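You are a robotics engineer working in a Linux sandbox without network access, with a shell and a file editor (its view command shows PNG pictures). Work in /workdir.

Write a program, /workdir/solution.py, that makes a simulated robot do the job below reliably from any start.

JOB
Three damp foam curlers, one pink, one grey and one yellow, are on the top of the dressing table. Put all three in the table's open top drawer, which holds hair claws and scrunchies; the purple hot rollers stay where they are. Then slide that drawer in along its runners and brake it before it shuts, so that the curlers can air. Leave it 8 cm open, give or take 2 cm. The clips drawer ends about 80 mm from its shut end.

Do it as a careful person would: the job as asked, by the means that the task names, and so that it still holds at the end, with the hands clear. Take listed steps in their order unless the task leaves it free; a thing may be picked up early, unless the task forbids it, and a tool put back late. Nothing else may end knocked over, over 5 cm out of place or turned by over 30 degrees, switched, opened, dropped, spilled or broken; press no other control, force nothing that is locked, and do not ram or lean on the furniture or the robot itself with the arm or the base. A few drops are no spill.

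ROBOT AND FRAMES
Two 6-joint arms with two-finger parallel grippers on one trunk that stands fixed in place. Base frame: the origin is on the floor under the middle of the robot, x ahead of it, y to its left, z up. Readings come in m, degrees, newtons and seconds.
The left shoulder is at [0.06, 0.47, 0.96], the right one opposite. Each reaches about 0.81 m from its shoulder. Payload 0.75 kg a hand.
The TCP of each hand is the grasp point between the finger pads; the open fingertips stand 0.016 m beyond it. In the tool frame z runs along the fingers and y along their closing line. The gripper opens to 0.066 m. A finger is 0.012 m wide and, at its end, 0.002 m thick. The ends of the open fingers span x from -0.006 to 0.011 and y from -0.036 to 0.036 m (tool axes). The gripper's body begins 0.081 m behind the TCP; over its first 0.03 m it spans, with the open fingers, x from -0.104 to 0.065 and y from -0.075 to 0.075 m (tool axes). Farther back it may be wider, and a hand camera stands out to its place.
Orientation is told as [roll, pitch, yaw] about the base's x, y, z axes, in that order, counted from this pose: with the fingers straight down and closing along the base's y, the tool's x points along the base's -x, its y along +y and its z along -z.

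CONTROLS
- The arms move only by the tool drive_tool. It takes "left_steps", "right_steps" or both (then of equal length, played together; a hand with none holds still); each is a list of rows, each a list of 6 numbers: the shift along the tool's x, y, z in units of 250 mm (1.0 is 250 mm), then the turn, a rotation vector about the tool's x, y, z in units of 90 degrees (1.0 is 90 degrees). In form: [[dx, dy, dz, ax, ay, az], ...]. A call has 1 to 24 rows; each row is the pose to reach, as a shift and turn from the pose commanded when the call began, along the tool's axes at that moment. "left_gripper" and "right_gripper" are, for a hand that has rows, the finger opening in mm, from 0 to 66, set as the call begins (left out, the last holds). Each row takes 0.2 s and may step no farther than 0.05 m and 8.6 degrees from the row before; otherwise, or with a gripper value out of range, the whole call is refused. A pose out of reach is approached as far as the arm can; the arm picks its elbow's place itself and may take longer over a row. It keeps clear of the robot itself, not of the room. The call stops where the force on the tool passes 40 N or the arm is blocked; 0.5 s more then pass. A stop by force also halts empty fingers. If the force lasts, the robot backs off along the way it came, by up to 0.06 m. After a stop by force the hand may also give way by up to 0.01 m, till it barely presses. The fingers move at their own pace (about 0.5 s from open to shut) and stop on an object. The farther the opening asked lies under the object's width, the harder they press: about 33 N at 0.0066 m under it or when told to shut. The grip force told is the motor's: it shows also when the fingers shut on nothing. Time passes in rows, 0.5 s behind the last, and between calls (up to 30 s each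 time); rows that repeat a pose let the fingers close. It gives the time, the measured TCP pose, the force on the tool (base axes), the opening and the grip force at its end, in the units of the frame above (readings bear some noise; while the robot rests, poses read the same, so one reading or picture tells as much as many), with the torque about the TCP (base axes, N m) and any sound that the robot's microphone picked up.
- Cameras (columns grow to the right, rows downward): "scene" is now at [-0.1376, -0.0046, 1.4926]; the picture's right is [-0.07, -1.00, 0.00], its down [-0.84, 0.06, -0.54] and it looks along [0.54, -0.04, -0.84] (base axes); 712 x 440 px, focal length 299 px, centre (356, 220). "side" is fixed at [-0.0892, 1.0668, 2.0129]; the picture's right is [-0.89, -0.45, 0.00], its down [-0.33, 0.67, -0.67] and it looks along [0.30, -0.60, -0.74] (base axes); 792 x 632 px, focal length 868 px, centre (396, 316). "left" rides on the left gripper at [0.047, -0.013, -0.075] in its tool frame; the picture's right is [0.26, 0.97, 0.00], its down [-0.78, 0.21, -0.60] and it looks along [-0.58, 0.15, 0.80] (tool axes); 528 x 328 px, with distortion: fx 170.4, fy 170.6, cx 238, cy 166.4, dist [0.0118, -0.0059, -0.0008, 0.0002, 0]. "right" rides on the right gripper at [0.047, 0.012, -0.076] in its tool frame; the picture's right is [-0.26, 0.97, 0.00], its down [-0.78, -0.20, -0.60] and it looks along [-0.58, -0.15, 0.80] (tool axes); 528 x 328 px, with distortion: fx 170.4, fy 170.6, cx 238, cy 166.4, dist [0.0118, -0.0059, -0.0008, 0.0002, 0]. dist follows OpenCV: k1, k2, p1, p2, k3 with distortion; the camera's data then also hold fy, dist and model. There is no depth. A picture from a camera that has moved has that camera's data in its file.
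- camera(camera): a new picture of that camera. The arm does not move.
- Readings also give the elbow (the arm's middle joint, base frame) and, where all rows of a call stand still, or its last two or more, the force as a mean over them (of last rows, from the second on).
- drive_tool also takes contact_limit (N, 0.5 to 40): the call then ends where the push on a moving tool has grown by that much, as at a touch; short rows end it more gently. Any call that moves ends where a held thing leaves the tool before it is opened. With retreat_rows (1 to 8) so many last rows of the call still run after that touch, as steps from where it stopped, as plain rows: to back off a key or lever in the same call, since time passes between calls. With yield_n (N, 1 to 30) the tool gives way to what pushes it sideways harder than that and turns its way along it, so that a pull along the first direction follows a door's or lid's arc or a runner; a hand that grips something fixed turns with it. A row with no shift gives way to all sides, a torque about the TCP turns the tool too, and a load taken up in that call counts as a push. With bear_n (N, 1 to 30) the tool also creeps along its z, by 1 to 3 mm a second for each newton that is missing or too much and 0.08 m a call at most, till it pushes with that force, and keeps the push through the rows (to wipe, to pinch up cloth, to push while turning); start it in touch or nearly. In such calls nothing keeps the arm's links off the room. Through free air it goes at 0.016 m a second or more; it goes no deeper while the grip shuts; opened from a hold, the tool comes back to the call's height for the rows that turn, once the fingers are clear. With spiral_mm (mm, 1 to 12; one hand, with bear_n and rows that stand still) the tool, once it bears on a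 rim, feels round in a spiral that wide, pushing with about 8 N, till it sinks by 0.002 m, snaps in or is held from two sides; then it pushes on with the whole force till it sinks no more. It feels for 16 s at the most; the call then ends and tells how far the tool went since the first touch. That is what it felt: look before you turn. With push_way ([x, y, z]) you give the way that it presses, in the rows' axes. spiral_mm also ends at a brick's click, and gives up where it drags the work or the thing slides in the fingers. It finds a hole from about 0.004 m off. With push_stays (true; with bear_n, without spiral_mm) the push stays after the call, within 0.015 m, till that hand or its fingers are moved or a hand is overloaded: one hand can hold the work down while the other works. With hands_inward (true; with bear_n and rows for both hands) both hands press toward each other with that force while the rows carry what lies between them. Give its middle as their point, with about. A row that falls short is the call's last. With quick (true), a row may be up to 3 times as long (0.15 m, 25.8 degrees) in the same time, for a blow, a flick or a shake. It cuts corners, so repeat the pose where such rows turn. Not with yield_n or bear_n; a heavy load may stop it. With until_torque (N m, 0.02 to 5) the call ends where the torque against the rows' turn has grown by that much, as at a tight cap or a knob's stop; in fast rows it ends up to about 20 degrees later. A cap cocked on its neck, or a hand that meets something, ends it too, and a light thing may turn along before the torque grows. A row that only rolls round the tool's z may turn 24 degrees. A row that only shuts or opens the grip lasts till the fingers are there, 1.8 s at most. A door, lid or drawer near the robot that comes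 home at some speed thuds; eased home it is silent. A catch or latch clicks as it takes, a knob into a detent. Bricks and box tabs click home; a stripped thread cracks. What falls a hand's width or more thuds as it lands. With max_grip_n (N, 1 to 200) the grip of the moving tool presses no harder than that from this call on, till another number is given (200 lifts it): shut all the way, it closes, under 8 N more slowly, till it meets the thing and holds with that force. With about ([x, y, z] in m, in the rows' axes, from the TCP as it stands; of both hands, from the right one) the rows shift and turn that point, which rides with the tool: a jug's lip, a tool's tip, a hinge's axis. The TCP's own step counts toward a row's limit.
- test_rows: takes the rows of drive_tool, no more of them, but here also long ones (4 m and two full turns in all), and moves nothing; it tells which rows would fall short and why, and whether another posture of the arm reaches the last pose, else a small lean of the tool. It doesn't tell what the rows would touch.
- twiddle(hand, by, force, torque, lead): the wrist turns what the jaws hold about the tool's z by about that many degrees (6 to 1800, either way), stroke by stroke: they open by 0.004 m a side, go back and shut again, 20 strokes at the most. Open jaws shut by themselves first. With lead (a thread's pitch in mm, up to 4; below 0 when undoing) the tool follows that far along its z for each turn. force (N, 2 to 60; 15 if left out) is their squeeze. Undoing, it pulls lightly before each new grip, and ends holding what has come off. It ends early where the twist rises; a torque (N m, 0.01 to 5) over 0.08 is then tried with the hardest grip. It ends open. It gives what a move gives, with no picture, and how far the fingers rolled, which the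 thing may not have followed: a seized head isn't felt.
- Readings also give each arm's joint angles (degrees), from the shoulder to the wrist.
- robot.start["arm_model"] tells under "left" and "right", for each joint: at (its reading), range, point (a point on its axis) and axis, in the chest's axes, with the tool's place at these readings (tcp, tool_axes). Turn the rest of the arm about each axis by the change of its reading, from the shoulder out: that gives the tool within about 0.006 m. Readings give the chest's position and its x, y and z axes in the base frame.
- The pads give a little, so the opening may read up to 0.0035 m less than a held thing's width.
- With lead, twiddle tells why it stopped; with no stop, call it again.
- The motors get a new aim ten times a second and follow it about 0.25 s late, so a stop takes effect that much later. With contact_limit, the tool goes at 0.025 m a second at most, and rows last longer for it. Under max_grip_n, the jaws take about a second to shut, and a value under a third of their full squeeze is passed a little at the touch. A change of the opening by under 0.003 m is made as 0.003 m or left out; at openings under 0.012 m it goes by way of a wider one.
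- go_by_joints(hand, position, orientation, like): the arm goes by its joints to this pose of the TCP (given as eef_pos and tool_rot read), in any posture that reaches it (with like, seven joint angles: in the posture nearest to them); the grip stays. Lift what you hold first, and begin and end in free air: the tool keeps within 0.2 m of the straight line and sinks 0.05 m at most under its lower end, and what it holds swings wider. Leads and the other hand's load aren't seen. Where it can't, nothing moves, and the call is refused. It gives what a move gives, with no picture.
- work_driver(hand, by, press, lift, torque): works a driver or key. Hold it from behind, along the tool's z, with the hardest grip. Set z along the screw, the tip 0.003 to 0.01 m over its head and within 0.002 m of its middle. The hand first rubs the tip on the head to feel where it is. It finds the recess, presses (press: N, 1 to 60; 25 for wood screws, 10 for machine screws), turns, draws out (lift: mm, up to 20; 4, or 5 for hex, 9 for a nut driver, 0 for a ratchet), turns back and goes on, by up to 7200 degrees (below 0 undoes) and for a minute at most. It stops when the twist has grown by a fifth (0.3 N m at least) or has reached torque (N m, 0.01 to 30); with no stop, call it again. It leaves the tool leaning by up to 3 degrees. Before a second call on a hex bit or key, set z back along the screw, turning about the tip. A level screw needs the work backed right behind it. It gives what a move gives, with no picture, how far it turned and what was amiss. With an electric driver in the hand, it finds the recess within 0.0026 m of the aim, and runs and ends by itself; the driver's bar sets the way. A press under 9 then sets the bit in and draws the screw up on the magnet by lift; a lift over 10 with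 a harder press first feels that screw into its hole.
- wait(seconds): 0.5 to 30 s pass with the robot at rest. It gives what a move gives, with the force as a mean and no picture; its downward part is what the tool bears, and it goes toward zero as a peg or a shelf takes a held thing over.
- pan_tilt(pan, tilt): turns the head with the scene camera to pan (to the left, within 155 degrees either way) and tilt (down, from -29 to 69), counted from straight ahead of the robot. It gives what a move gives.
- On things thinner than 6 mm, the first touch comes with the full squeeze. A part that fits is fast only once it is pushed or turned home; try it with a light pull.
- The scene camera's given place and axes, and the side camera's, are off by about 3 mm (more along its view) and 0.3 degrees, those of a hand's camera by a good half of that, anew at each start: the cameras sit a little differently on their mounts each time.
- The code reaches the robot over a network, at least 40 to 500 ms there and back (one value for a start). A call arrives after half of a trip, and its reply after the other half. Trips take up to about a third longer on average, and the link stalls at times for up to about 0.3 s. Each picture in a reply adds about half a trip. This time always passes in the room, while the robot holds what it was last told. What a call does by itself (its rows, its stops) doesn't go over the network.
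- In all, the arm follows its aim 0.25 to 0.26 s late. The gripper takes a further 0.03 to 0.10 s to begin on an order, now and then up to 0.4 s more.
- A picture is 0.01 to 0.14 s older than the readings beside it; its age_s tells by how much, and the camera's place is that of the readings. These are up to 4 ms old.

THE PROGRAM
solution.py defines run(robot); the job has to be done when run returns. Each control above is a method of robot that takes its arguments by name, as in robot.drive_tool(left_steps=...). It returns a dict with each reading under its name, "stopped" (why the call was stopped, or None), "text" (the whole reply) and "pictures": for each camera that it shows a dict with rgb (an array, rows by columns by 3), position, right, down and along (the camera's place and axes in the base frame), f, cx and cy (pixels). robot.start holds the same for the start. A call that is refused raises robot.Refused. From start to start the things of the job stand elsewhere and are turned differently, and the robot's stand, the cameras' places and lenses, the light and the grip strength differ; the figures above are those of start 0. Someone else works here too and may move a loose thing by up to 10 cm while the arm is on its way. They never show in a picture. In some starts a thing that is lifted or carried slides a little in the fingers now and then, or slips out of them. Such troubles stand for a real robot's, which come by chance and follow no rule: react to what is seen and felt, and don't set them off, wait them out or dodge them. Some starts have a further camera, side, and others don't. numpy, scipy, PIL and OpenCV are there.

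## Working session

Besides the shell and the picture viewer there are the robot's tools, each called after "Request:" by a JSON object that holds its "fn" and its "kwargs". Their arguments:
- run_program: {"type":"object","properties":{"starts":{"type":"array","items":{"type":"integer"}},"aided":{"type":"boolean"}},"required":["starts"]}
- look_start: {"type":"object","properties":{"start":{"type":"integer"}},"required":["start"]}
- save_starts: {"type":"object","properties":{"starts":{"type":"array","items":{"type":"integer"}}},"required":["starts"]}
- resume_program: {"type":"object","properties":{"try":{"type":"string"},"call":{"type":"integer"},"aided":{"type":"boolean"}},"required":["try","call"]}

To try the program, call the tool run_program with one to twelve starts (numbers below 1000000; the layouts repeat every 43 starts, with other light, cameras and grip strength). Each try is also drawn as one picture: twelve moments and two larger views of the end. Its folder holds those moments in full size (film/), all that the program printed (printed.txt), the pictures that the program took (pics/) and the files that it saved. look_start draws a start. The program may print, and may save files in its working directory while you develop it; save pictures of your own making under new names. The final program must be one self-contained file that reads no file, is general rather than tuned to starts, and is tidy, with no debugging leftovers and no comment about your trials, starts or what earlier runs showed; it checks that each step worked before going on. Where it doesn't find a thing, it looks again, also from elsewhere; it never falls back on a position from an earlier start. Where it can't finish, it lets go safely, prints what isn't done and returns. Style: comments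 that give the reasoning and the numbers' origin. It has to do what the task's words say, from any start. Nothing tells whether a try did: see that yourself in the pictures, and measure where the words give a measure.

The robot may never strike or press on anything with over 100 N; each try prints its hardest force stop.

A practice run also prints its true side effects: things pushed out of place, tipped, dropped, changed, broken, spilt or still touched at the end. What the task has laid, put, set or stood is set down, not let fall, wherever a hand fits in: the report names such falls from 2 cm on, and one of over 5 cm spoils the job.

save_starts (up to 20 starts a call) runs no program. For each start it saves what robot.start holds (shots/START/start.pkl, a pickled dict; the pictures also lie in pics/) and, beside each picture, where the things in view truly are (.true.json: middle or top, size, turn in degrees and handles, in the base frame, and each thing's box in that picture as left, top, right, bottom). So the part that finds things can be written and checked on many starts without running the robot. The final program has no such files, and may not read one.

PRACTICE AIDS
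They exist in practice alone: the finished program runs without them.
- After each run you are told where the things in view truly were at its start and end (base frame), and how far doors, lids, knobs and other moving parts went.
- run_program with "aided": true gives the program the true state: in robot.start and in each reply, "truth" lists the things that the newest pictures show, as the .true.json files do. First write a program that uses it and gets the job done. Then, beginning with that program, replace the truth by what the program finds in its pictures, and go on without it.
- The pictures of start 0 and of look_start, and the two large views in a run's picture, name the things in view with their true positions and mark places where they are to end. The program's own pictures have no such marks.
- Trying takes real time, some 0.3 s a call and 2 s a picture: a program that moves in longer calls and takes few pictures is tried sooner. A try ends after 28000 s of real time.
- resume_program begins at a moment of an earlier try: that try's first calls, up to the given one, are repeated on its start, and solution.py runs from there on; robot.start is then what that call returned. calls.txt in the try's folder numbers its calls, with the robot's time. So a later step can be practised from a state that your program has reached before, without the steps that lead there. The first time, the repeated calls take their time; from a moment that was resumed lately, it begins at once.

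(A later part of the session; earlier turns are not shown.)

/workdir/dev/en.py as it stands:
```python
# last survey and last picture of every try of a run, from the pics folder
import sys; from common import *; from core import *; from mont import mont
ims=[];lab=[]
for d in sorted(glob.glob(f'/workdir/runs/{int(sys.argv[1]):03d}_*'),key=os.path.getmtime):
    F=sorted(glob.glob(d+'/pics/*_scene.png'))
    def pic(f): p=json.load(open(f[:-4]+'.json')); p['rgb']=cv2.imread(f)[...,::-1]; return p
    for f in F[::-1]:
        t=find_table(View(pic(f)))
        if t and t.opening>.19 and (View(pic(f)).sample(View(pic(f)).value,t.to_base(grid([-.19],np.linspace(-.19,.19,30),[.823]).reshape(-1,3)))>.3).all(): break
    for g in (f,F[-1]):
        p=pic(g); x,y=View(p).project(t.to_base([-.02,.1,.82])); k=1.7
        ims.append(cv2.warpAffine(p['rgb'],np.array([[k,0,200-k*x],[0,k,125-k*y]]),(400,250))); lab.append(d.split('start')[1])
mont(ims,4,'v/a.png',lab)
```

Request:
{"fn": "run_program", "kwargs": {"starts": [602053,602377,602684,602976,603259,603562,603865,604173]}}

```text
start 602053: the program ran to its end; ended at 193 s after 131 calls; force stops 0; side effects: none; picture: runs/034_start602053/film.png
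truly, at the start (base frame, m): foam curler middle [0.423, 0.471, 0.891], turned -65.0 degrees; clips drawer top [0.555, 0.271, 0.665], turned -52.0 degrees; foam curler middle [0.334, 0.624, 0.891], turned 131.0 degrees; foam curler middle [0.393, 0.73, 0.891], turned 48.0 degrees; clips drawer middle [0.501, 0.229, 0.699], slid to 0.21 (shut 0.0, open 0.385); makeup brush middle [0.481, 0.351, 0.866], turned -52.0 degrees; hair dryer middle [0.635, 0.497, 0.885], turned 118.0 degrees; hair dryer switch middle [0.666, 0.453, 0.911], slid to -0.0 (shut 0.0, open 0.016); lipstick cap middle [0.287, 0.76, 0.911], turned -52.0 degrees; rechargeable battery middle [0.216, 0.704, 0.867], turned -52.0 degrees; nail polish cap middle [0.615, 0.229, 0.902], turned -52.0 degrees; lipstick middle [0.287, 0.76, 0.875], turned -52.0 degrees; nail polish bottle middle [0.615, 0.229, 0.879], turned -52.0 degrees
truly, at the end (base frame, m): foam curler middle [0.572, 0.258, 0.696], turned -110.0 degrees; foam curler middle [0.542, 0.296, 0.696], turned 63.0 degrees; foam curler middle [0.604, 0.218, 0.696], turned -55.0 degrees; clips drawer middle [0.605, 0.31, 0.699], slid to 0.0777 (shut 0.0, open 0.385); lipstick cap middle [0.287, 0.76, 0.911], turned -52.0 degrees; rechargeable battery middle [0.216, 0.704, 0.867], turned -52.0 degrees; lipstick middle [0.287, 0.76, 0.875], turned -52.0 degrees; hot roller middle [0.16, 0.825, 0.891], turned -52.0 degrees; makeup mirror head middle [0.525, 0.832, 1.06], turned to 0.0 degrees (shut 0.0, open 40.0); battery cover middle [0.467, 0.787, 0.894], turned to -0.0 degrees (shut 0.0, open 100.0); mirror light key middle [0.512, 0.748, 0.878], slid to -0.0 (shut 0.0, open 0.002); hot roller middle [0.116, 0.88, 0.891], turned -52.0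 degrees; hot roller switch middle [0.231, 0.92, 0.897], turned to -8.0 degrees (shut -8.0, open 8.0); lighted makeup mirror middle [0.5, 0.813, 0.945], turned -52.0 degrees; hot roller lid middle [0.273, 1.003, 0.955], turned to -0.0 degrees (shut 0.0, open 105.0); makeup brush middle [0.481, 0.351, 0.866], turned -52.0 degrees
truly, parts that move: clips drawer slides from 0 (shut) to 385 (open) mm: 210 at the start, 77.7 to 210 on the way, 77.7 at the end; hair dryer switch slides from 0 (shut) to 16 (open) mm: -0 at the start, -0 to -0 on the way, -0 at the end; makeup mirror head turns from 0 (shut) to 40 (open) degrees: 0 at the start, 0 to 0 on the way, 0 at the end; battery cover turns from 0 (shut) to 100 (open) degrees: -0 at the start, -0 to -0 on the way, -0 at the end; mirror light key slides from 0 (shut) to 2 (open) mm: -0 at the start, -0 to -0 on the way, -0 at the end; hot roller switch turns from -8 (shut) to 8 (open) degrees: -8 at the start, -8 to -8 on the way, -8 at the end; hot roller lid turns from 0 (shut) to 105 (open) degrees: -0 at the start, -0 to -0 on the way, -0 at the end; hair claw jaw turns from 0 (shut) to 42 (open) degrees: -0 at the start, -0 to -0 on the way, -0 at the end
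Done: the curlers are in the drawer, 77 mm open.

start 602377: the program ran to its end; ended at 198 s after 134 calls; force stops 0; side effects: none; picture: runs/034_start602377/film.png
truly, at the start (base frame, m): foam curler middle [0.389, 0.568, 0.891], turned 120.0 degrees; clips drawer top [0.55, 0.286, 0.665], turned -51.0 degrees; foam curler middle [0.31, 0.722, 0.891], turned 46.0 degrees; foam curler middle [0.489, 0.621, 0.891], turned 139.0 degrees; clips drawer middle [0.497, 0.243, 0.699], slid to 0.21 (shut 0.0, open 0.385); makeup brush middle [0.475, 0.365, 0.866], turned -51.0 degrees
truly, at the end (base frame, m): foam curler middle [0.531, 0.313, 0.696], turned 65.0 degrees; foam curler middle [0.596, 0.233, 0.696], turned -106.0 degrees; foam curler middle [0.564, 0.273, 0.696], turned 104.0 degrees; clips drawer middle [0.596, 0.324, 0.699], slid to 0.0826 (shut 0.0, open 0.385); lipstick cap middle [0.275, 0.771, 0.911], turned -51.0 degrees; rechargeable battery middle [0.205, 0.714, 0.867], turned -51.0 degrees; lipstick middle [0.275, 0.771, 0.875], turned -51.0 degrees; hot roller middle [0.146, 0.834, 0.891], turned -51.0 degrees; makeup mirror head middle [0.512, 0.847, 1.06], turned to 0.0 degrees (shut 0.0, open 40.0); battery cover middle [0.454, 0.801, 0.894], turned to -0.0 degrees (shut 0.0, open 100.0); mirror light key middle [0.5, 0.763, 0.878], slid to -0.0 (shut 0.0, open 0.002); hot roller middle [0.102, 0.889, 0.891], turned -51.0 degrees; hot roller switch middle [0.216, 0.93, 0.897], turned to -8.0 degrees (shut -8.0, open 8.0); lighted makeup mirror middle [0.487, 0.827, 0.945], turned -51.0 degrees; makeup brush middle [0.475, 0.365, 0.866], turned -51.0 degrees; hair dryer middle [0.627, 0.514, 0.885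], turned 118.0 degrees
truly, parts that move: clips drawer slides from 0 (shut) to 385 (open) mm: 210 at the start, 82.6 to 210 on the way, 82.6 at the end; makeup mirror head turns from 0 (shut) to 40 (open) degrees: 0 at the start, 0 to 0 on the way, 0 at the end; battery cover turns from 0 (shut) to 100 (open) degrees: -0 at the start, -0 to -0 on the way, -0 at the end; mirror light key slides from 0 (shut) to 2 (open) mm: -0 at the start, -0 to -0 on the way, -0 at the end; hot roller switch turns from -8 (shut) to 8 (open) degrees: -8 at the start, -8 to -8 on the way, -8 at the end; hair dryer switch slides from 0 (shut) to 16 (open) mm: -0 at the start, -0 to -0 on the way, -0 at the end; hair claw jaw turns from 0 (shut) to 42 (open) degrees: -0 at the start, -0 to -0 on the way, -0 at the end; hair claw jaw turns from 0 (shut) to 42 (open) degrees: -0 at the start, -0 to -0 on the way, -0 at the end
Done: the curlers are in the drawer, 82 mm open.

start 602684: the program ran to its end; ended at 213 s after 144 calls; force stops 2, the hardest at 40 N; side effects: none; picture: runs/034_start602684/film.png
truly, at the start (base frame, m): foam curler middle [0.279, 0.526, 0.891], turned -152.0 degrees; clips drawer top [0.532, 0.261, 0.665], turned -52.0 degrees; foam curler middle [0.22, 0.64, 0.891], turned 131.0 degrees; foam curler middle [0.347, 0.544, 0.891], turned 138.0 degrees; clips drawer middle [0.478, 0.218, 0.699], slid to 0.21 (shut 0.0, open 0.385); makeup brush middle [0.457, 0.34, 0.866], turned -52.0 degrees; nail polish cap middle [0.592, 0.219, 0.902], turned -52.0 degrees
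truly, at the end (base frame, m): foam curler middle [0.517, 0.279, 0.696], turned 158.0 degrees; foam curler middle [0.567, 0.217, 0.696], turned 15.0 degrees; foam curler middle [0.599, 0.174, 0.696], turned 72.0 degrees; clips drawer middle [0.582, 0.3, 0.699], slid to 0.0782 (shut 0.0, open 0.385); lipstick cap middle [0.262, 0.748, 0.911], turned -52.0 degrees; rechargeable battery middle [0.192, 0.692, 0.867], turned -52.0 degrees; lipstick middle [0.262, 0.748, 0.875], turned -52.0 degrees; makeup mirror head middle [0.5, 0.822, 1.06], turned to 0.0 degrees (shut 0.0, open 40.0); hot roller middle [0.134, 0.813, 0.891], turned -52.0 degrees; battery cover middle [0.442, 0.776, 0.894], turned to -0.0 degrees (shut 0.0, open 100.0); mirror light key middle [0.487, 0.738, 0.878], slid to -0.0 (shut 0.0, open 0.002); hot roller switch middle [0.206, 0.908, 0.897], turned to -8.0 degrees (shut -8.0, open 8.0); hot roller middle [0.091, 0.868, 0.891], turned -52.0 degrees; lighted makeup mirror middle [0.475, 0.802, 0.945], turned -52.0 degrees; hot roller lid middle [0.247, 0.992, 0.955], turned to -0.0 degrees (shut 0.0, open 105.0); makeup brush middle [0.457, 0.34, 0.866], turned -52.0 degrees
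truly, parts that move: clips drawer slides from 0 (shut) to 385 (open) mm: 210 at the start, 78.2 to 210.1 on the way, 78.2 at the end; makeup mirror head turns from 0 (shut) to 40 (open) degrees: 0 at the start, 0 to 0 on the way, 0 at the end; battery cover turns from 0 (shut) to 100 (open) degrees: -0 at the start, -0 to -0 on the way, -0 at the end; mirror light key slides from 0 (shut) to 2 (open) mm: -0 at the start, -0 to -0 on the way, -0 at the end; hot roller switch turns from -8 (shut) to 8 (open) degrees: -8 at the start, -8 to -8 on the way, -8 at the end; hot roller lid turns from 0 (shut) to 105 (open) degrees: -0 at the start, -0 to -0 on the way, -0 at the end; hair claw jaw turns from 0 (shut) to 42 (open) degrees: -0 at the start, -0 to -0 on the way, -0 at the end; hair claw jaw turns from 0 (shut) to 42 (open) degrees: -0 at the start, -0 to -0 on the way, -0 at the end
Trying again: the pink curler is not before the left hand.
Done: the curlers are in the drawer, 79 mm open.

start 602976: the program ran to its end; ended at 201 s after 128 calls; force stops 0; side effects: none; picture: runs/034_start602976/film.png
truly, at the start (base frame, m): foam curler middle [0.682, 0.402, 0.891], turned -164.0 degrees; clips drawer top [0.547, 0.046, 0.665], turned -88.0 degrees; foam curler middle [0.529, 0.522, 0.891], turned 97.0 degrees; foam curler middle [0.636, 0.549, 0.891], turned -175.0 degrees; clips drawer middle [0.479, 0.043, 0.699], slid to 0.21 (shut 0.0, open 0.385); hairbrush middle [0.565, -0.424, 0.88], turned -84.0 degrees; wax warmer dial middle [0.673, -0.467, 0.904], turned to 0.0 degrees (shut 0.0, open 180.0); wax warmer middle [0.755, -0.436, 0.912], turned -88.0 degrees; wax warmer lid middle [0.788, -0.434, 0.975], turned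 to -0.0 degrees (shut 0.0, open 105.0); straightener jaw middle [0.67, -0.179, 0.905], turned to 10.0 degrees (shut 0.0, open 10.0)
truly, at the end (base frame, m): foam curler middle [0.544, 0.088, 0.696], turned 119.0 degrees; foam curler middle [0.549, 0.039, 0.696], turned -22.0 degrees; foam curler middle [0.549, -0.012, 0.696], turned 55.0 degrees; clips drawer middle [0.61, 0.049, 0.699], slid to 0.0789 (shut 0.0, open 0.385); rechargeable battery middle [0.524, 0.595, 0.867], turned -88.0 degrees; hot roller middle [0.548, 0.727, 0.891], turned -88.0 degrees; lipstick cap middle [0.614, 0.599, 0.911], turned -88.0 degrees; hot roller middle [0.545, 0.796, 0.891], turned -88.0 degrees; hairbrush middle [0.565, -0.424, 0.88], turned -84.0 degrees; lipstick middle [0.614, 0.599, 0.875], turned -88.0 degrees
truly, parts that move: clips drawer slides from 0 (shut) to 385 (open) mm: 210 at the start, 78.9 to 210 on the way, 78.9 at the end; wax warmer dial turns from 0 (shut) to 180 (open) degrees: 0 at the start, 0 to 0 on the way, 0 at the end; wax warmer lid turns from 0 (shut) to 105 (open) degrees: -0 at the start, -0 to -0 on the way, -0 at the end; straightener jaw turns from 0 (shut) to 10 (open) degrees: 10 at the start, 10 to 10 on the way, 10 at the end; mirror light key slides from 0 (shut) to 2 (open) mm: -0 at the start, -0 to -0 on the way, -0 at the end; battery cover turns from 0 (shut) to 100 (open) degrees: -0 at the start, -0 to -0 on the way, -0 at the end; makeup mirror head turns from 0 (shut) to 40 (open) degrees: 0 at the start, 0 to 0 on the way, 0 at the end; hair dryer switch slides from 0 (shut) to 16 (open) mm: -0 at the start, -0 to -0 on the way, -0 at the end
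Done: the curlers are in the drawer, 78 mm open.

start 603259: the program ran to its end; ended at 231 s after 135 calls; force stops 0; side effects: none; picture: runs/034_start603259/film.png
truly, at the start (base frame, m): foam curler middle [0.445, 0.582, 0.891], turned -168.0 degrees; clips drawer top [0.554, 0.236, 0.665], turned -52.0 degrees; foam curler middle [0.344, 0.445, 0.891], turned -61.0 degrees; foam curler middle [0.387, 0.622, 0.891], turned 120.0 degrees; clips drawer middle [0.5, 0.193, 0.699], slid to 0.21 (shut 0.0, open 0.385); makeup brush middle [0.479, 0.315, 0.866], turned -52.0 degrees; nail polish cap middle [0.614, 0.194, 0.902], turned -52.0 degrees; hair dryer middle [0.632, 0.462, 0.885], turned 118.0 degrees; nail polish bottle middle [0.614, 0.194, 0.879], turned -52.0 degrees
truly, at the end (base frame, m): foam curler middle [0.598, 0.181, 0.696], turned 127.0 degrees; foam curler middle [0.532, 0.262, 0.696], turned -109.0 degrees; foam curler middle [0.567, 0.223, 0.696], turned 17.0 degrees; clips drawer middle [0.604, 0.276, 0.699], slid to 0.0771 (shut 0.0, open 0.385); lipstick cap middle [0.283, 0.723, 0.911], turned -52.0 degrees; rechargeable battery middle [0.212, 0.667, 0.867], turned -52.0 degrees; lipstick middle [0.283, 0.723, 0.875], turned -52.0 degrees; hot roller middle [0.155, 0.787, 0.891], turned -52.0 degrees; makeup mirror head middle [0.52, 0.797, 1.06], turned to 0.0 degrees (shut 0.0, open 40.0); battery cover middle [0.462, 0.751, 0.894], turned to -0.0 degrees (shut 0.0, open 100.0); hot roller switch middle [0.226, 0.882, 0.897], turned to -8.0 degrees (shut -8.0, open 8.0); hot roller middle [0.111, 0.842, 0.891], turned -52.0 degrees; mirror light key middle [0.508, 0.713, 0.878], slid to -0.0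 (shut 0.0, open 0.002); lighted makeup mirror middle [0.495, 0.777, 0.945], turned -52.0 degrees; hot roller lid middle [0.267, 0.966, 0.955], turned to -0.0 degrees (shut 0.0, open 105.0); hot roller middle [0.068, 0.897, 0.891], turned -52.0 degrees
truly, parts that move: clips drawer slides from 0 (shut) to 385 (open) mm: 210 at the start, 77.1 to 210 on the way, 77.1 at the end; makeup mirror head turns from 0 (shut) to 40 (open) degrees: 0 at the start, 0 to 0 on the way, 0 at the end; battery cover turns from 0 (shut) to 100 (open) degrees: -0 at the start, -0 to -0 on the way, -0 at the end; hot roller switch turns from -8 (shut) to 8 (open) degrees: -8 at the start, -8 to -8 on the way, -8 at the end; mirror light key slides from 0 (shut) to 2 (open) mm: -0 at the start, -0 to -0 on the way, -0 at the end; hot roller lid turns from 0 (shut) to 105 (open) degrees: -0 at the start, -0 to -0 on the way, -0 at the end; hair dryer switch slides from 0 (shut) to 16 (open) mm: -0 at the start, -0 to -0 on the way, -0 at the end; hair claw jaw turns from 0 (shut) to 42 (open) degrees: -0 at the start, -0 to -0 on the way, -0 at the end
Done: the curlers are in the drawer, 77 mm open.

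start 603562: the program ran to its end; ended at 300 s after 185 calls; force stops 0; side effects: none; picture: runs/034_start603562/film.png
truly, at the start (base frame, m): foam curler middle [0.732, 0.324, 0.891], turned -69.0 degrees; clips drawer top [0.636, -0.029, 0.665], turned -86.0 degrees; foam curler middle [0.628, 0.266, 0.891], turned 174.0 degrees; foam curler middle [0.663, 0.329, 0.891], turned -92.0 degrees; clips drawer middle [0.568, -0.034, 0.699], slid to 0.21 (shut 0.0, open 0.385); rechargeable battery middle [0.601, 0.52, 0.867], turned -86.0 degrees; makeup brush middle [0.62, 0.079, 0.866], turned -86.0 degrees; nail polish cap middle [0.662, -0.097, 0.902], turned -86.0 degrees; lipstick cap middle [0.691, 0.526, 0.911], turned -86.0 degrees; nail polish bottle middle [0.662, -0.097, 0.879], turned -86.0 degrees; hair claw jaw middle [0.414, 0.121, 0.68], turned to -0.0 degrees (shut 0.0, open 42.0); hair claw middle [0.432, 0.12, 0.688], turned -91.0 degrees; lipstick middle [0.691, 0.526, 0.875], turned -86.0 degrees; scrunchie middle [0.451, -0.069, 0.675], turned -83.0 degrees; hair claw jaw middle [0.473, 0.124, 0.68], turned to -0.0 degrees (shut 0.0, open 42.0); hair claw middle [0.491, 0.125, 0.688], turned -85.0 degrees
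truly, at the end (base frame, m): foam curler middle [0.644, -0.095, 0.696], turned 76.0 degrees; foam curler middle [0.641, -0.049, 0.696], turned 163.0 degrees; foam curler middle [0.635, 0.012, 0.696], turned -153.0 degrees; clips drawer middle [0.701, -0.025, 0.699], slid to 0.077 (shut 0.0, open 0.385); rechargeable battery middle [0.601, 0.52, 0.867], turned -86.0 degrees; hot roller middle [0.622, 0.652, 0.891], turned -86.0 degrees
truly, parts that move: clips drawer slides from 0 (shut) to 385 (open) mm: 210 at the start, 77 to 210 on the way, 77 at the end; hair claw jaw turns from 0 (shut) to 42 (open) degrees: -0 at the start, -0 to -0 on the way, -0 at the end; hair claw jaw turns from 0 (shut) to 42 (open) degrees: -0 at the start, -0 to -0 on the way, -0 at the end; hair dryer switch slides from 0 (shut) to 16 (open) mm: -0 at the start, -0 to -0 on the way, -0 at the end; mirror light key slides from 0 (shut) to 2 (open) mm: -0 at the start, -0 to -0 on the way, -0 at the end; battery cover turns from 0 (shut) to 100 (open) degrees: -0 at the start, -0 to -0 on the way, -0 at the end; hair claw jaw turns from 0 (shut) to 42 (open) degrees: -0 at the start, -0 to -0 on the way, -0 at the end; hair claw jaw turns from 0 (shut) to 42 (open) degrees: -0 at the start, -0 to -0 on the way, -0 at the end
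Trying again: the yellow curler is not before the left hand.
Done: the curlers are in the drawer, 76 mm open.

start 603865: the program ran to its end; ended at 371 s after 174 calls; force stops 0; side effects: none; picture: runs/034_start603865/film.png
truly, at the start (base frame, m): foam curler middle [0.571, 0.216, 0.891], turned -148.0 degrees; clips drawer top [0.613, -0.049, 0.665], turned -84.0 degrees; foam curler middle [0.649, 0.427, 0.891], turned -83.0 degrees; foam curler middle [0.546, 0.365, 0.891], turned -174.0 degrees; clips drawer middle [0.545, -0.057, 0.699], slid to 0.21 (shut 0.0, open 0.385); hot roller middle [0.554, 0.769, 0.891], turned -84.0 degrees; hot roller middle [0.562, 0.7, 0.891], turned -84.0 degrees; powder compact lid middle [0.53, 0.898, 0.875], turned to -0.0 degrees (shut 0.0, open 125.0); powder compact middle [0.53, 0.898, 0.866], turned -70.0 degrees; makeup brush middle [0.592, 0.058, 0.866], turned -84.0 degrees; hot roller middle [0.569, 0.63, 0.891], turned -84.0 degrees; nail polish cap middle [0.641, -0.116, 0.902], turned -84.0 degrees; nail polish bottle middle [0.641, -0.116, 0.879], turned -84.0 degrees; scrunchie middle [0.42, 0.004, 0.675], turned -86.0 degrees; scrunchie middle [0.429, -0.097, 0.675], turned -80.0 degrees; hair claw jaw middle [0.384, 0.091, 0.68], turned to -0.0 degrees (shut 0.0, open 42.0)
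truly, at the end (base frame, m): foam curler middle [0.611, -0.066, 0.696], turned 129.0 degrees; foam curler middle [0.617, -0.119, 0.696], turned 120.0 degrees; foam curler middle [0.602, -0.014, 0.696], turned 113.0 degrees; clips drawer middle [0.67, -0.043, 0.699], slid to 0.0835 (shut 0.0, open 0.385); hot roller middle [0.569, 0.63, 0.891], turned -84.0 degrees; hot roller middle [0.562, 0.7, 0.891], turned -84.0 degrees; rechargeable battery middle [0.554, 0.497, 0.867], turned -84.0 degrees; hot roller middle [0.554, 0.769, 0.891], turned -84.0 degrees
truly, parts that move: clips drawer slides from 0 (shut) to 385 (open) mm: 210 at the start, 83.5 to 210 on the way, 83.5 at the end; powder compact lid turns from 0 (shut) to 125 (open) degrees: -0 at the start, -0 to -0 on the way, -0 at the end; hair claw jaw turns from 0 (shut) to 42 (open) degrees: -0 at the start, -0 to -0 on the way, -0 at the end; battery cover turns from 0 (shut) to 100 (open) degrees: -0 at the start, -0 to -0 on the way, -0 at the end; mirror light key slides from 0 (shut) to 2 (open) mm: -0 at the start, -0 to -0 on the way, -0 at the end; hot roller switch turns from -8 (shut) to 8 (open) degrees: -8 at the start, -8 to -8 on the way, -8 at the end; makeup mirror head turns from 0 (shut) to 40 (open) degrees: 0 at the start, 0 to 0 on the way, 0 at the end; hair dryer switch slides from 0 (shut) to 16 (open) mm: -0 at the start, -0 to -0 on the way, -0 at the end
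Done: the curlers are in the drawer, 83 mm open.

start 604173: the program ran to its end; ended at 301 s after 185 calls; force stops 1, the hardest at 40 N; side effects: none; picture: runs/034_start604173/film.png
truly, at the start (base frame, m): foam curler middle [0.57, 0.179, 0.891], turned -83.0 degrees; clips drawer top [0.565, -0.107, 0.665], turned -97.0 degrees; foam curler middle [0.684, 0.306, 0.891], turned 88.0 degrees; foam curler middle [0.729, 0.365, 0.891], turned 76.0 degrees; clips drawer middle [0.497, -0.098, 0.699], slid to 0.21 (shut 0.0, open 0.385); nail polish cap middle [0.577, -0.179, 0.902], turned -97.0 degrees; makeup brush middle [0.569, 0.002, 0.866], turned -97.0 degrees; nail polish bottle middle [0.577, -0.179, 0.879], turned -97.0 degrees; scrunchie middle [0.376, -0.112, 0.675], turned -93.0 degrees; scrunchie middle [0.39, -0.011, 0.675], turned -99.0 degrees; hair claw jaw middle [0.382, -0.224, 0.68], turned to -0.0 degrees (shut 0.0, open 42.0); hair claw middle [0.4, -0.229, 0.688], turned -105.0 degrees; hair claw middle [0.392, 0.078, 0.688], turned -101.0 degrees; hot roller middle [0.693, 0.704, 0.891], turned -97.0 degrees; hair claw jaw middle [0.432, 0.073, 0.68], turned to -0.0 degrees (shut 0.0, open 42.0)
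truly, at the end (base frame, m): 
truly, parts that move: clips drawer slides from 0 (shut) to 385 (open) mm: 210 at the start, 85.4 to 210.2 on the way, 85.4 at the end; hair claw jaw turns from 0 (shut) to 42 (open) degrees: -0 at the start, -0 to -0 on the way, -0 at the end; hair claw jaw turns from 0 (shut) to 42 (open) degrees: -0 at the start, -0 to -0 on the way, -0 at the end; wax warmer dial turns from 0 (shut) to 180 (open) degrees: 0 at the start, 0 to 0 on the way, 0 at the end; hair claw jaw turns from 0 (shut) to 42 (open) degrees: -0 at the start, -0 to -0 on the way, -0 at the end; hair dryer switch slides from 0 (shut) to 16 (open) mm: -0 at the start, -0 to -0 on the way, -0 at the end; hair claw jaw turns from 0 (shut) to 42 (open) degrees: -0 at the start, -0 to -0 on the way, -0 at the end; hair claw jaw turns from 0 (shut) to 42 (open) degrees: -0 at the start, -0 to -0 on the way, -0 at the end
Done: the curlers are in the drawer, 83 mm open.
```

```bash
cd /workdir/dev; ls ../runs | tail -12; cat build.sh; grep -n -i "force" ../runs/034_start602684/trace.txt | head -20; grep -n -i "force" ../runs/034_start604173/trace.txt | head; python3 en.py 34
```

```text
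030_start87572
031_start399407
032_start247197
033_start247197
034_start602053
034_start602377
034_start602684
034_start602976
034_start603259
034_start603562
034_start603865
034_start604173
#!/bin/bash
cd /workdir/dev; if [ "$1" = final ]; then cp core.py ../solution.py; else cat core.py dbg.py $1 > ../solution.py; fi; python3 -m py_compile ../solution.py && echo built
76:56.6 l lower<stow at [-72  20 711] err [-5.   2.7 -3.7] 1deg F [1 2 4] op 0.0199 q [ 42  39 110 -37  16  23] row 2 (left hand): the force on the tool passed its limit at 40 N (the readings
126:107.0 l fingers (0.05,) 0.05 0.0661 0.0 stopped in row 1 (left hand): the force on the tool passed its limit at 40 N (the readings are from after the stop); the commanded pose is now the measured one
```

```bash
cd /workdir/dev; sed -n 1,460p core.py
```

```text
"""Put three foam curlers into the dressing table's open drawer, then slide the
drawer in until it stands 8 cm open.

The head camera finds the drawer, the curlers and the free room round them. The
arms are soft and read a few degrees wrong, so each grip is aimed with that
hand's own camera. Where the arm that reaches a curler cannot reach the drawer's
free floor, it passes the curler to the other hand above the drawer.
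"""
from collections import deque, namedtuple
from functools import partial
from itertools import product

import cv2
import numpy as np
from scipy.ndimage import binary_dilation, binary_fill_holes, gaussian_filter1d, map_coordinates
from scipy.optimize import least_squares
from scipy.spatial.transform import Rotation

# Sizes of the furniture and the curlers (m), measured in calibrated pictures.
TOP_Z = 0.860       # the table's top
LIP_Z = 0.835       # the lower edge of that top
FRONT_Z = 0.823     # the upper edge of the drawer's front
FRONT_THICKNESS = 0.019
SETBACK = 0.031     # shut, the front's inner face lies this far in under the top
WALL_Z = 0.775      # the upper edge of the drawer's wooden box
WALL_HALF = 0.207   # half of that box's outer width
FLOOR_Z = 0.665     # the drawer's floor
RADIUS, LENGTH = 0.0165, 0.062

WANTED_OPENING, OPENING_TOLERANCE = 0.08, 0.02  # the task's figures

# Ranges of hue (degrees) once the marble is balanced to white. They end short of the
# hot rollers (302), the hair dryer (370) and the drawer's wood (36). Beside the warm
# marble the grey curler looks bluish.
HUES = {"pink": (319, 365), "grey": (184, 216), "yellow": (43, 65)}
OVEREXPOSED = 248   # a channel's ceiling of 255, less the grain

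# How a camera sees a curler: its errors in height (m) and tilt (degrees), its range (m), the
# least overlap with a curler's outline and the least brightness (the marble's is 1). The head
# camera has 10 pixels across a curler: it cannot judge height by size, and tells the grey
# curler (0.5 or more) from the straightener (0.4 or less) by brightness. A hand's camera has
# the arm's stated errors and shadow, but is near enough to know a tube by its shape.
Sight = namedtuple("Sight", "height tilt range match brightness")
HEAD_SIGHT = Sight(0.001, 0.3, 1.5, 0.68, 0.45)
HAND_SIGHT = Sight(0.007, 4.0, 0.5, 0.9, 0.0)

# The arms, from the robot's description and its arm model (m).
SHOULDER = {"left": np.array([0.06, 0.47, 0.96]), "right": np.array([0.06, -0.47, 0.96])}
UPPER_ARM, FOREARM, HAND = 0.306, 0.300, 0.200
LEAST_FLEX = 12     # degrees; with a straighter wrist, small moves make the forearm spin
WIDE = 0.066        # the gripper's full opening
PAD = np.array([0.002, 0.0, 0.0])  # the middle of the pads' width, from the TCP
TIP_CORNERS = np.array(list(product((-0.006, 0.011), (-0.036, 0.036), [0.016])))

# The hand as spheres (x, y, z, radius) in the tool frame, after its stated spans
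# and its outline. A finger's y counts from its pad.
FINGER = np.array([[0.002, 0.001, 0.011, 0.006], [0.002, 0.003, 0.000, 0.009],
                   [0.002, 0.007, -0.018, 0.013], [0.002, 0.012, -0.040, 0.020],
                   [0.002, 0.020, -0.065, 0.025]])
BODY = np.array([[-0.005, 0.05, -0.093, 0.027], [-0.005, -0.05, -0.093, 0.027],
                 [-0.005, 0.02, -0.105, 0.033], [-0.005, -0.02, -0.105, 0.033],
                 [-0.010, 0.00, -0.145, 0.040], [0.000, 0.00, -0.190, 0.040],
                 [0.049, 0.01, -0.078, 0.017], [0.049, -0.01, -0.078, 0.017],
                 [-0.060, 0.00, -0.125, 0.020], [-0.095, 0.00, -0.110, 0.028]])
RAIL = np.array([0.0, 0.0, -0.096])  # the middle of the crossbar on which the fingers run

BRISK = 0.04        # a row's length in free air; the robot allows 0.05 m
GRIP_N = 10         # squashes the foam by a third: a firm hold on a few grams
AJAR = 0.05         # frees a curler, or just fits round it, without sweeping its neighbours
EMPTY = 0.008       # on a curler the fingers stop about 0.02 m apart, never this close
GRIP_INSET = 0.017  # the TCP's way in from a curler's end: each hand gets one half
STAND_OFF = 0.09    # from this far back along the fingers, their camera shows a whole curler
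CLEAR_Z = 0.92      # the TCP's height at which a held curler is out of the drawer's mouth
CARRY_Z = 1.02      # a carried curler then clears the things on the top (0.075 m tall)
# Leaning this far toward the robot, the gripper's body is in the middle of the
# drawer's mouth while the curler is over floor that the head camera can see. A
# curler rights itself from twice that: atan(2 RADIUS / LENGTH) is 28 degrees.
LEAN = 13
BERTH_ROOM = 0.009  # free floor round a stowed curler, for the errors of camera and arm
# The hand's swing at the drawer's front (degrees from straight down). The fingers taper
# by 11 degrees; raised by more they touch with their tips. The camera stays over the handle.
PUSH_PITCH = (15, 48)

UP = np.array([0.0, 0.0, 1.0])
TOOL_Y = np.array([0.0, 1.0, 0.0])


class Mishap(Exception):
    """A step did not work out."""


class Stopped(Mishap):
    """The robot broke a move off."""


# ------------------------------------------------------------------ geometry

def unit(vector):
    return vector / np.linalg.norm(vector)


def within(distance, point, other):
    return np.linalg.norm(point - other) < distance


def turn(axis, degrees):
    return Rotation.from_rotvec(np.radians(degrees) * axis).as_matrix()


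def heading_of(vector):
    return np.degrees(np.arctan2(vector[1], vector[0]))


def aim(heading, pitch, roll=0):
    """Tool axes (columns) for fingers raised by `pitch` from straight down toward
    `heading`. Unrolled, they close along a level line."""
    return Rotation.from_euler("ZYZ", [heading, 180 - pitch, roll], degrees=True).as_matrix()


def frame_about(axis, side):
    """Axes (columns) whose z is `axis` and whose y lies nearest to `side`."""
    z = unit(axis)
    x = unit(np.cross(side, z))
    return np.column_stack([x, np.cross(z, x), z])


def grid(*axes):
    return np.stack(np.meshgrid(*axes, indexing="ij"), -1)


class Table:
    """The table's frame: u runs from the top's front edge toward the wall, v from the
    drawer's middle to the left, and z is the base's."""

    def __init__(self, x, y, heading, opening):
        self.origin = np.array([x, y, 0.0])
        self.heading = heading
        self.axes = turn(UP, heading).T
        self.inward, self.leftward = self.axes[:2]
        self.opening = opening

    @property
    def gap(self):
        """The clear width between the drawer's front and the top's edge."""
        return self.opening - SETBACK

    def to_base(self, uvz):
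        return np.asarray(uvz) @ self.axes + self.origin

    def from_base(self, points):
        return (points - self.origin) @ self.axes.T


class Curler:
    """A tube along its frame's z. A grip squashes it to `width` along the frame's y."""

    CIRCLE = np.array([(np.cos(a), np.sin(a)) for a in np.radians(np.arange(0, 360, 12))])

    def __init__(self, colour, centre, frame, width=2 * RADIUS):
        self.colour, self.centre, self.frame, self.width = colour, centre, frame, width
        self.match = 0.0  # its overlap (0 to 1) with the patch that it was fitted to

    @property
    def axis(self):
        return self.frame[:, 2]

    @property
    def upright(self):
        return abs(self.axis[2]) > 0.7

    def into(self, position, axes):
        """The same curler in the frame of a tool with that pose."""
        return Curler(self.colour, (self.centre - position) @ axes, axes.T @ self.frame)

    def distance(self, points):
        local = (points - self.centre) @ self.frame
        beside = np.hypot(local[:, 0], local[:, 1]) - RADIUS
        beyond = abs(local[:, 2]) - LENGTH / 2
        return np.hypot(np.maximum(beside, 0), np.maximum(beyond, 0))

    def rims(self):
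        ring = self.CIRCLE * [RADIUS, self.width / 2] @ self.frame[:, :2].T
        return self.centre + np.vstack([ring + self.axis * LENGTH / 2,
                                        ring - self.axis * LENGTH / 2])

    def outline(self, view):
        points = view.project(self.rims())
        return points[cv2.convexHull(np.float32(points), returnPoints=False)[:, 0]]

    def silhouette(self, view):
        corners = np.int32(np.clip(self.outline(view), -2000, 2000) * 16)
        return cv2.fillConvexPoly(np.zeros(view.hue.shape, np.uint8), corners, 1, shift=4) > 0


# -------------------------------------------------------------------- seeing

def smooth(image):
    """Just enough blur to quiet the cameras' grain."""
    return cv2.GaussianBlur(np.float32(image), (0, 0), 0.8)


def white_among(colours, share):
    """The room is warm in colour, so the share of pixels with most blue are its white ones.
    Overexposed pixels have lost their tint and count for the brightness alone."""
    white, tint = (np.median(some[some[:, 2] >= np.quantile(some[:, 2], 1 - share)], 0)
                   for some in (colours, colours[colours.max(1) < OVEREXPOSED]))
    return tint * white[2] / tint[2]


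class View:
    """A picture with its camera's geometry."""

    def __init__(self, picture, white=None):
        self.raw = np.float32(picture["rgb"])
        self.rgb = smooth(self.raw)
        self.origin = np.array(picture["position"], float)
        self.axes = np.array([picture[key] for key in ("right", "down", "along")], float)
        self.focal = np.array([picture["f"], picture.get("fy", picture["f"])])
        # The given centre counts from the first pixel's corner, arrays from its middle.
        self.middle = np.array([picture["cx"], picture["cy"]]) - 0.5
        self.dist = picture.get("dist", np.zeros(5))
        # Until the top is found, count on an eighth of the picture being white.
        self.balance(white_among(self.rgb.reshape(-1, 3), 1 / 8) if white is None else white)

    def marble_white(self, table):
        """The colour of the lit half of the top, or None if little of it shows."""
        points = grid(np.arange(0.02, 0.35, 0.01), np.arange(-0.4, 0.6, 0.01), [TOP_Z])
        points = table.to_base(points.reshape(-1, 3))
        colours = np.column_stack([self.sample(self.rgb[..., k], points) for k in range(3)])
        colours = colours[colours[:, 2] > 60]  # the black arms and fingers are darker
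        return white_among(colours, 1 / 2) if sum(colours.max(1) < OVEREXPOSED) > 150 else None

    def balance(self, white):
        colour = self.raw / white
        # An overexposed channel is taken to be as strong as the others, so white stays white.
        colour = smooth(np.where(self.raw < OVEREXPOSED, colour, colour.max(2, keepdims=True)))
        self.blue = colour[..., 2]  # the channel in which wood and white differ most
        self.hue, self.saturation, self.value = cv2.split(cv2.cvtColor(colour, cv2.COLOR_RGB2HSV))
        self.chroma = self.saturation * self.value

    def pixel_size(self, points):
        return np.maximum((points - self.origin) @ self.axes[2], 1e-3) / self.focal[0]

    def project(self, points):
        local = (points - self.origin) @ self.axes.T
        x, y = np.moveaxis(local[..., :2] / np.maximum(local[..., 2:], 1e-3), -1, 0)
        k1, k2, p1, p2, k3 = self.dist
        r2 = np.minimum(x * x + y * y, 4.0)  # the lens model holds only inside the picture
        gain = 1 + k1 * r2 + k2 * r2 ** 2 + k3 * r2 ** 3 + 2 * (p1 * y + p2 * x) * (r2 < 4)
        return self.middle + self.focal * np.stack([x * gain + p2 * r2, y * gain + p1 * r2], -1)

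    def shows(self, points):
        pixels = self.project(points)
        return np.all((pixels > 0) & (pixels < self.hue.shape[::-1]))

    def on_level(self, pixels, z):
        """Where the pixels' rays meet a level, leaving out the lens's slight distortion."""
        rays = (pixels - self.middle) / self.focal @ self.axes[:2] + self.axes[2]
        return self.origin + rays * (z - self.origin[2]) / np.minimum(rays[..., 2:], -1e-3)

    def all_on_level(self, z):
        return self.on_level(np.moveaxis(np.indices(self.hue.shape)[::-1], 0, -1), z)

    def sample(self, image, points, outside=0.0):
        """The values of a one-channel image where the given points show in it."""
        pixels = self.project(points)
        return map_coordinates(np.float32(image), [pixels[..., 1], pixels[..., 0]],
                               order=1, cval=outside)

    def foam(self, colour, stretch=0.0):
        """Pixels of a curler's colour, its range of hue stretched downward by a share.
        Foam has a saturation of 0.25 or more, marble and paint under 0.08; the limit on
        chroma keeps the grain of black things out. The lit rim is paler, and counts
        where it borders on the full colour."""
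        low, high = HUES[colour]
        low -= stretch * (high - low)
        off = abs((self.hue - (low + high) / 2 + 180) % 360 - 180) - (high - low) / 2
        full = (off < 0) & (self.saturation > 0.16) & (self.chroma > 0.05)
        if colour == "pink":  # with its red overexposed it shows as a faint magenta (300)
            full |= ((self.rgb[..., 0] > OVEREXPOSED) & (abs(self.hue - 310) < 15)
                     & (self.saturation > 0.09))
        pale = (off < 10) & (abs(self.saturation - 0.14) < 0.06) & (self.value > 0.6)
        return binary_dilation(full, iterations=2, mask=full | pale)

    def wood(self):
        """0 to 1: how much a pixel is like the drawer's wood (saturation 0.35 to 0.5)."""
        return np.clip((self.saturation - 0.1) / 0.2, 0, 1) * (abs(self.hue - 36) < 16)


def edge_offsets(view, image, points, across, reach):
    """For each point, the offset along `across` at which the image rises most steeply,
    and that slope as a rise over 8 mm."""
    steps = np.arange(-reach, reach, 0.0005)
    profiles = view.sample(image, points[:, None] + steps[:, None] * across, np.nan)
    rise = 16 * np.nan_to_num(gaussian_filter1d(profiles, 4, axis=1, order=1))
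    return steps[rise.argmax(1)], rise.max(1)


def rough_table(view):
    """Search plan views for the open drawer: a wooden strip of the drawer's width
    between two white ones, the drawer's front and the table's top."""
    cell = 0.006
    steps = np.arange(-0.66, 0.66, cell)  # round a point 0.5 m ahead: all that the arms reach
    plan = grid(steps, steps, [(LIP_Z + FRONT_Z) / 2])[:, :, 0]
    images = view.wood(), np.clip(view.blue / 0.8, 0, 1) * (view.saturation < 0.18)
    half = int(0.18 / cell)  # the box lies lower than this level, so it shows narrower
    best_score, best = 0.3, None  # a drawer in full view scores about 0.75
    for heading in range(-60, 61, 3):
        frame = Table(0.5, 0.0, heading, 0.0)
        wood, pale = (view.sample(image, frame.to_base(plan)) for image in images)
        # At the strip's right end the wood gives way to the white cabinet.
        end = np.roll(wood, half - 2, 1) * np.roll(1 - wood, half + 3, 1)
        wood, pale = (cv2.blur(image, (2 * half + 1, 3)) for image in (wood, pale))
        near = np.roll(pale, 2, 0) * np.roll(wood, -2, 0)
        far = np.roll(pale, -2, 0) * np.roll(wood, 2, 0)
        total = np.cumsum(wood * end, 0)
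        for gap in range(12, 60):  # from 0.07 m to the end of the runners
            score = np.sqrt(abs(near[:-gap] * far[gap:])) * (total[gap:] - total[:-gap]) / gap
            if score.max() > best_score:
                i, j = np.unravel_index(score.argmax(), score.shape)
                x, y, _ = frame.to_base([steps[i + gap], steps[j], 0])
                best_score, best = score.max(), Table(x, y, heading, gap * cell + SETBACK)
    return best


def find_table(view):
    """The table's frame and the drawer's opening, fitted to the top's edge, the drawer's
    front and its right wall; None if they do not show."""
    table = rough_table(view)
    if table is None:
        return None
    along = np.linspace(-0.18, 0.18, 37)
    for reach in (0.024, 0.012):
        wall = grid(np.linspace(0.055 - table.gap, 0.01, 15), [-WALL_HALF], [WALL_Z])
        edges = [  # points, the way across the edge, the image, whether it moves with the drawer
            (grid([0], along, [LIP_Z]), (1, 0), view.blue, 0),
            (grid([-table.gap], along, [FRONT_Z]), (-1, 0), view.blue, 1),
            (wall, (0, 1), view.wood(), 0)]
        rows, offsets = [], []
        for points, (du, dv), image, moves in edges:
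            points = points.reshape(-1, 3)
            offset, rise = edge_offsets(view, image, table.to_base(points),
                                        du * table.inward + dv * table.leftward, reach)
            clear = rise > 0.12
            if clear.mean() < 0.5:
                return None
            rows += [(du, dv, dv * u - du * v, moves) for u, v, _ in points[clear]]
            offsets += list(offset[clear])
        fit = least_squares(lambda x, a, b: a @ x - b, np.zeros(4), loss="soft_l1",
                            f_scale=0.001, args=(np.array(rows), np.array(offsets)))
        x, y, _ = table.to_base([*fit.x[:2], 0])
        table = Table(x, y, table.heading + np.degrees(fit.x[2]), table.opening + fit.x[3])
    return table if np.mean(abs(fit.fun) < 0.003) > 0.7 else None  # 0.003 m is one pixel


def find_opening(view, table):
    """The opening of a drawer that stands within 0.025 m of where `table` has it; None if
    its front is hidden."""
    points = grid([-table.gap], np.linspace(-0.19, 0.19, 39), [FRONT_Z]).reshape(-1, 3)
    offset, rise = edge_offsets(view, view.blue, table.to_base(points), -table.inward, 0.028)
    # The hand hides a part and adds edges of its own: go by the largest group in line.
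    in_line = (abs(offset[:, None] - offset) < 0.002) & (rise > 0.12) & (abs(offset) < 0.025)
    group = in_line[in_line.sum(1).argmax()]
    return table.opening + np.median(offset[group]) if group.mean() > 0.33 else None


def without_tails(patch):
    """The patch less all that is under a third as thick as its body, such as a brush's
    handle behind a curler. Growing back by half more than was pared keeps square corners."""
    depth = cv2.distanceTransform(np.uint8(patch), cv2.DIST_L2, 5)
    pared = depth.max() / 3
    return patch & (cv2.distanceTransform(np.uint8(depth <= pared), cv2.DIST_L2, 5) <= 1.5 * pared)


def patches(view, colour, purity):
    """The connected patches of a curler's colour, with the tube's dark hole filled.

    Uneven light may carry one side's hue toward that of other things. So a patch also
    comes as grown into those hues, while a share of `purity` is of the proper colour.
    The fit then tells which has a curler's shape."""
    square, sure, smaller = np.ones((3, 3)), view.foam(colour), False
    for stretch in (0.0, 0.18, 0.36):
        mask = cv2.morphologyEx(np.uint8(view.foam(colour, stretch)), cv2.MORPH_CLOSE, square)
        mask = cv2.morphologyEx(np.uint8(binary_fill_holes(mask)), cv2.MORPH_OPEN, square)
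        count, labels, stats, _ = cv2.connectedComponentsWithStats(mask)
        for patch in (labels == k for k in range(1, count) if stats[k, cv2.CC_STAT_AREA] >= 30):
            if sure[patch].mean() > purity and (patch & smaller).sum() < 0.98 * patch.sum():
                smaller |= patch
                yield without_tails(patch)


def outside_by(outline, points):
    """Signed distances (pixels) of points from a convex outline."""
    sides = np.roll(outline, -1, 0) - outline
    normals = sides[:, ::-1] * [1, -1] / (np.linalg.norm(sides, axis=1, keepdims=True) + 1e-9)
    return (points @ normals.T - (outline * normals).sum(1)).max(1)


def fit_curler(view, patch, guess, doubt):
    """Move the guess till its outline lies on the patch's border. `doubt` is how far the
    guess may be off: along its x, y and z (m) and about its x and y (degrees)."""
    # Black fingers, the other curlers and the picture's frame may hide a part. A border
    # against them tells little more than that the curler reaches at least so far.
    cover = (view.value < 0.33) & (view.chroma < 0.05)
    for colour in HUES.keys() - {guess.colour}:
        cover |= view.foam(colour) & (view.chroma > 0.12)
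    cover[[0, -1]] = cover[:, [0, -1]] = True
    cover &= ~patch
    border = np.vstack([np.argwhere(patch[1:] != patch[:-1]) + [0.5, 0],
                        np.argwhere(patch[:, 1:] != patch[:, :-1]) + [0, 0.5]])
    hidden = binary_dilation(cover, iterations=3)[tuple(np.int32(border).T)]
    weight = np.sqrt(40 / len(border))  # neighbours err together: count 40 free points

    def moved(x):
        x = x * doubt
        tilt = Rotation.from_rotvec([*x[3:], 0], degrees=True).as_matrix()
        return Curler(guess.colour, guess.centre + guess.frame @ x[:3], guess.frame @ tilt,
                      guess.width)

    def misfit(x, stray):
        # Blur carries the colour about 0.7 pixels past the true outline.
        miss = outside_by(moved(x).outline(view), border[:, ::-1]) - 0.7
        miss = np.where(hidden & (miss < 0), 0.3 * miss, miss)
        return np.append(weight * miss / (1 + (miss / stray) ** 2) ** 0.42, x)

    def settle(x):
        for stray in (5.0, 1.2):  # pixels from which on a border point loses its say
            fit = least_squares(misfit, x, args=(stray,), max_nfev=25, ftol=1e-4)
            x = fit.x
        return fit

    # From beside the patch the fit may lean across instead of moving: begin over it, too.
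    across = (np.argwhere(patch).mean(0)[::-1] - view.project(guess.centre)) @ view.axes[:2]
    over = np.append(across * view.pixel_size(guess.centre) @ guess.frame / doubt[:3], [0, 0])
    curler = moved(min(settle(np.zeros(5)), settle(over), key=lambda fit: fit.cost).x)
    shape = curler.silhouette(view) & ~cover
    curler.match = (shape & patch).sum() / (shape | patch).sum()
    return curler


def hole_darkness(view, curler):
    """0 to 1: how much darker the middle of the near end is than the rim round it."""
    toward = np.sign(curler.axis @ (view.origin - curler.centre))
    end = curler.centre + curler.axis * toward * LENGTH / 2
    ring = Curler.CIRCLE @ curler.frame[:, :2].T * RADIUS
    hole, rim = (view.sample(view.value, end + ring * share).mean() for share in (0.3, 0.85))
    return np.clip(1 - hole / max(rim, 0.01), 0, 1) * view.shows(end + ring)


def find_resting(view, colour, level, region, sight):
    """The curler of that colour that stands or lies on a level, at a place for which
    `region` holds, or None."""
    best_score, best = 0.88, None  # takes a clean outline, or a fair one with the tube's hole
    for patch in patches(view, colour, purity=0.55):  # a shaded hot roller is up to half pink
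        pixel = np.argwhere(patch).mean(0)[::-1]
        centre = view.on_level(pixel, level + LENGTH / 2)
        # A side view has 2 RADIUS LENGTH; an end view or a half hidden one has less, and
        # wide lenses stretch what lies near their edge.
        size = patch.sum() * view.pixel_size(centre) ** 2 / (2 * RADIUS * LENGTH)
        if not (within(sight.range, centre, view.origin) and region(centre) and 0.25 < size < 4
```

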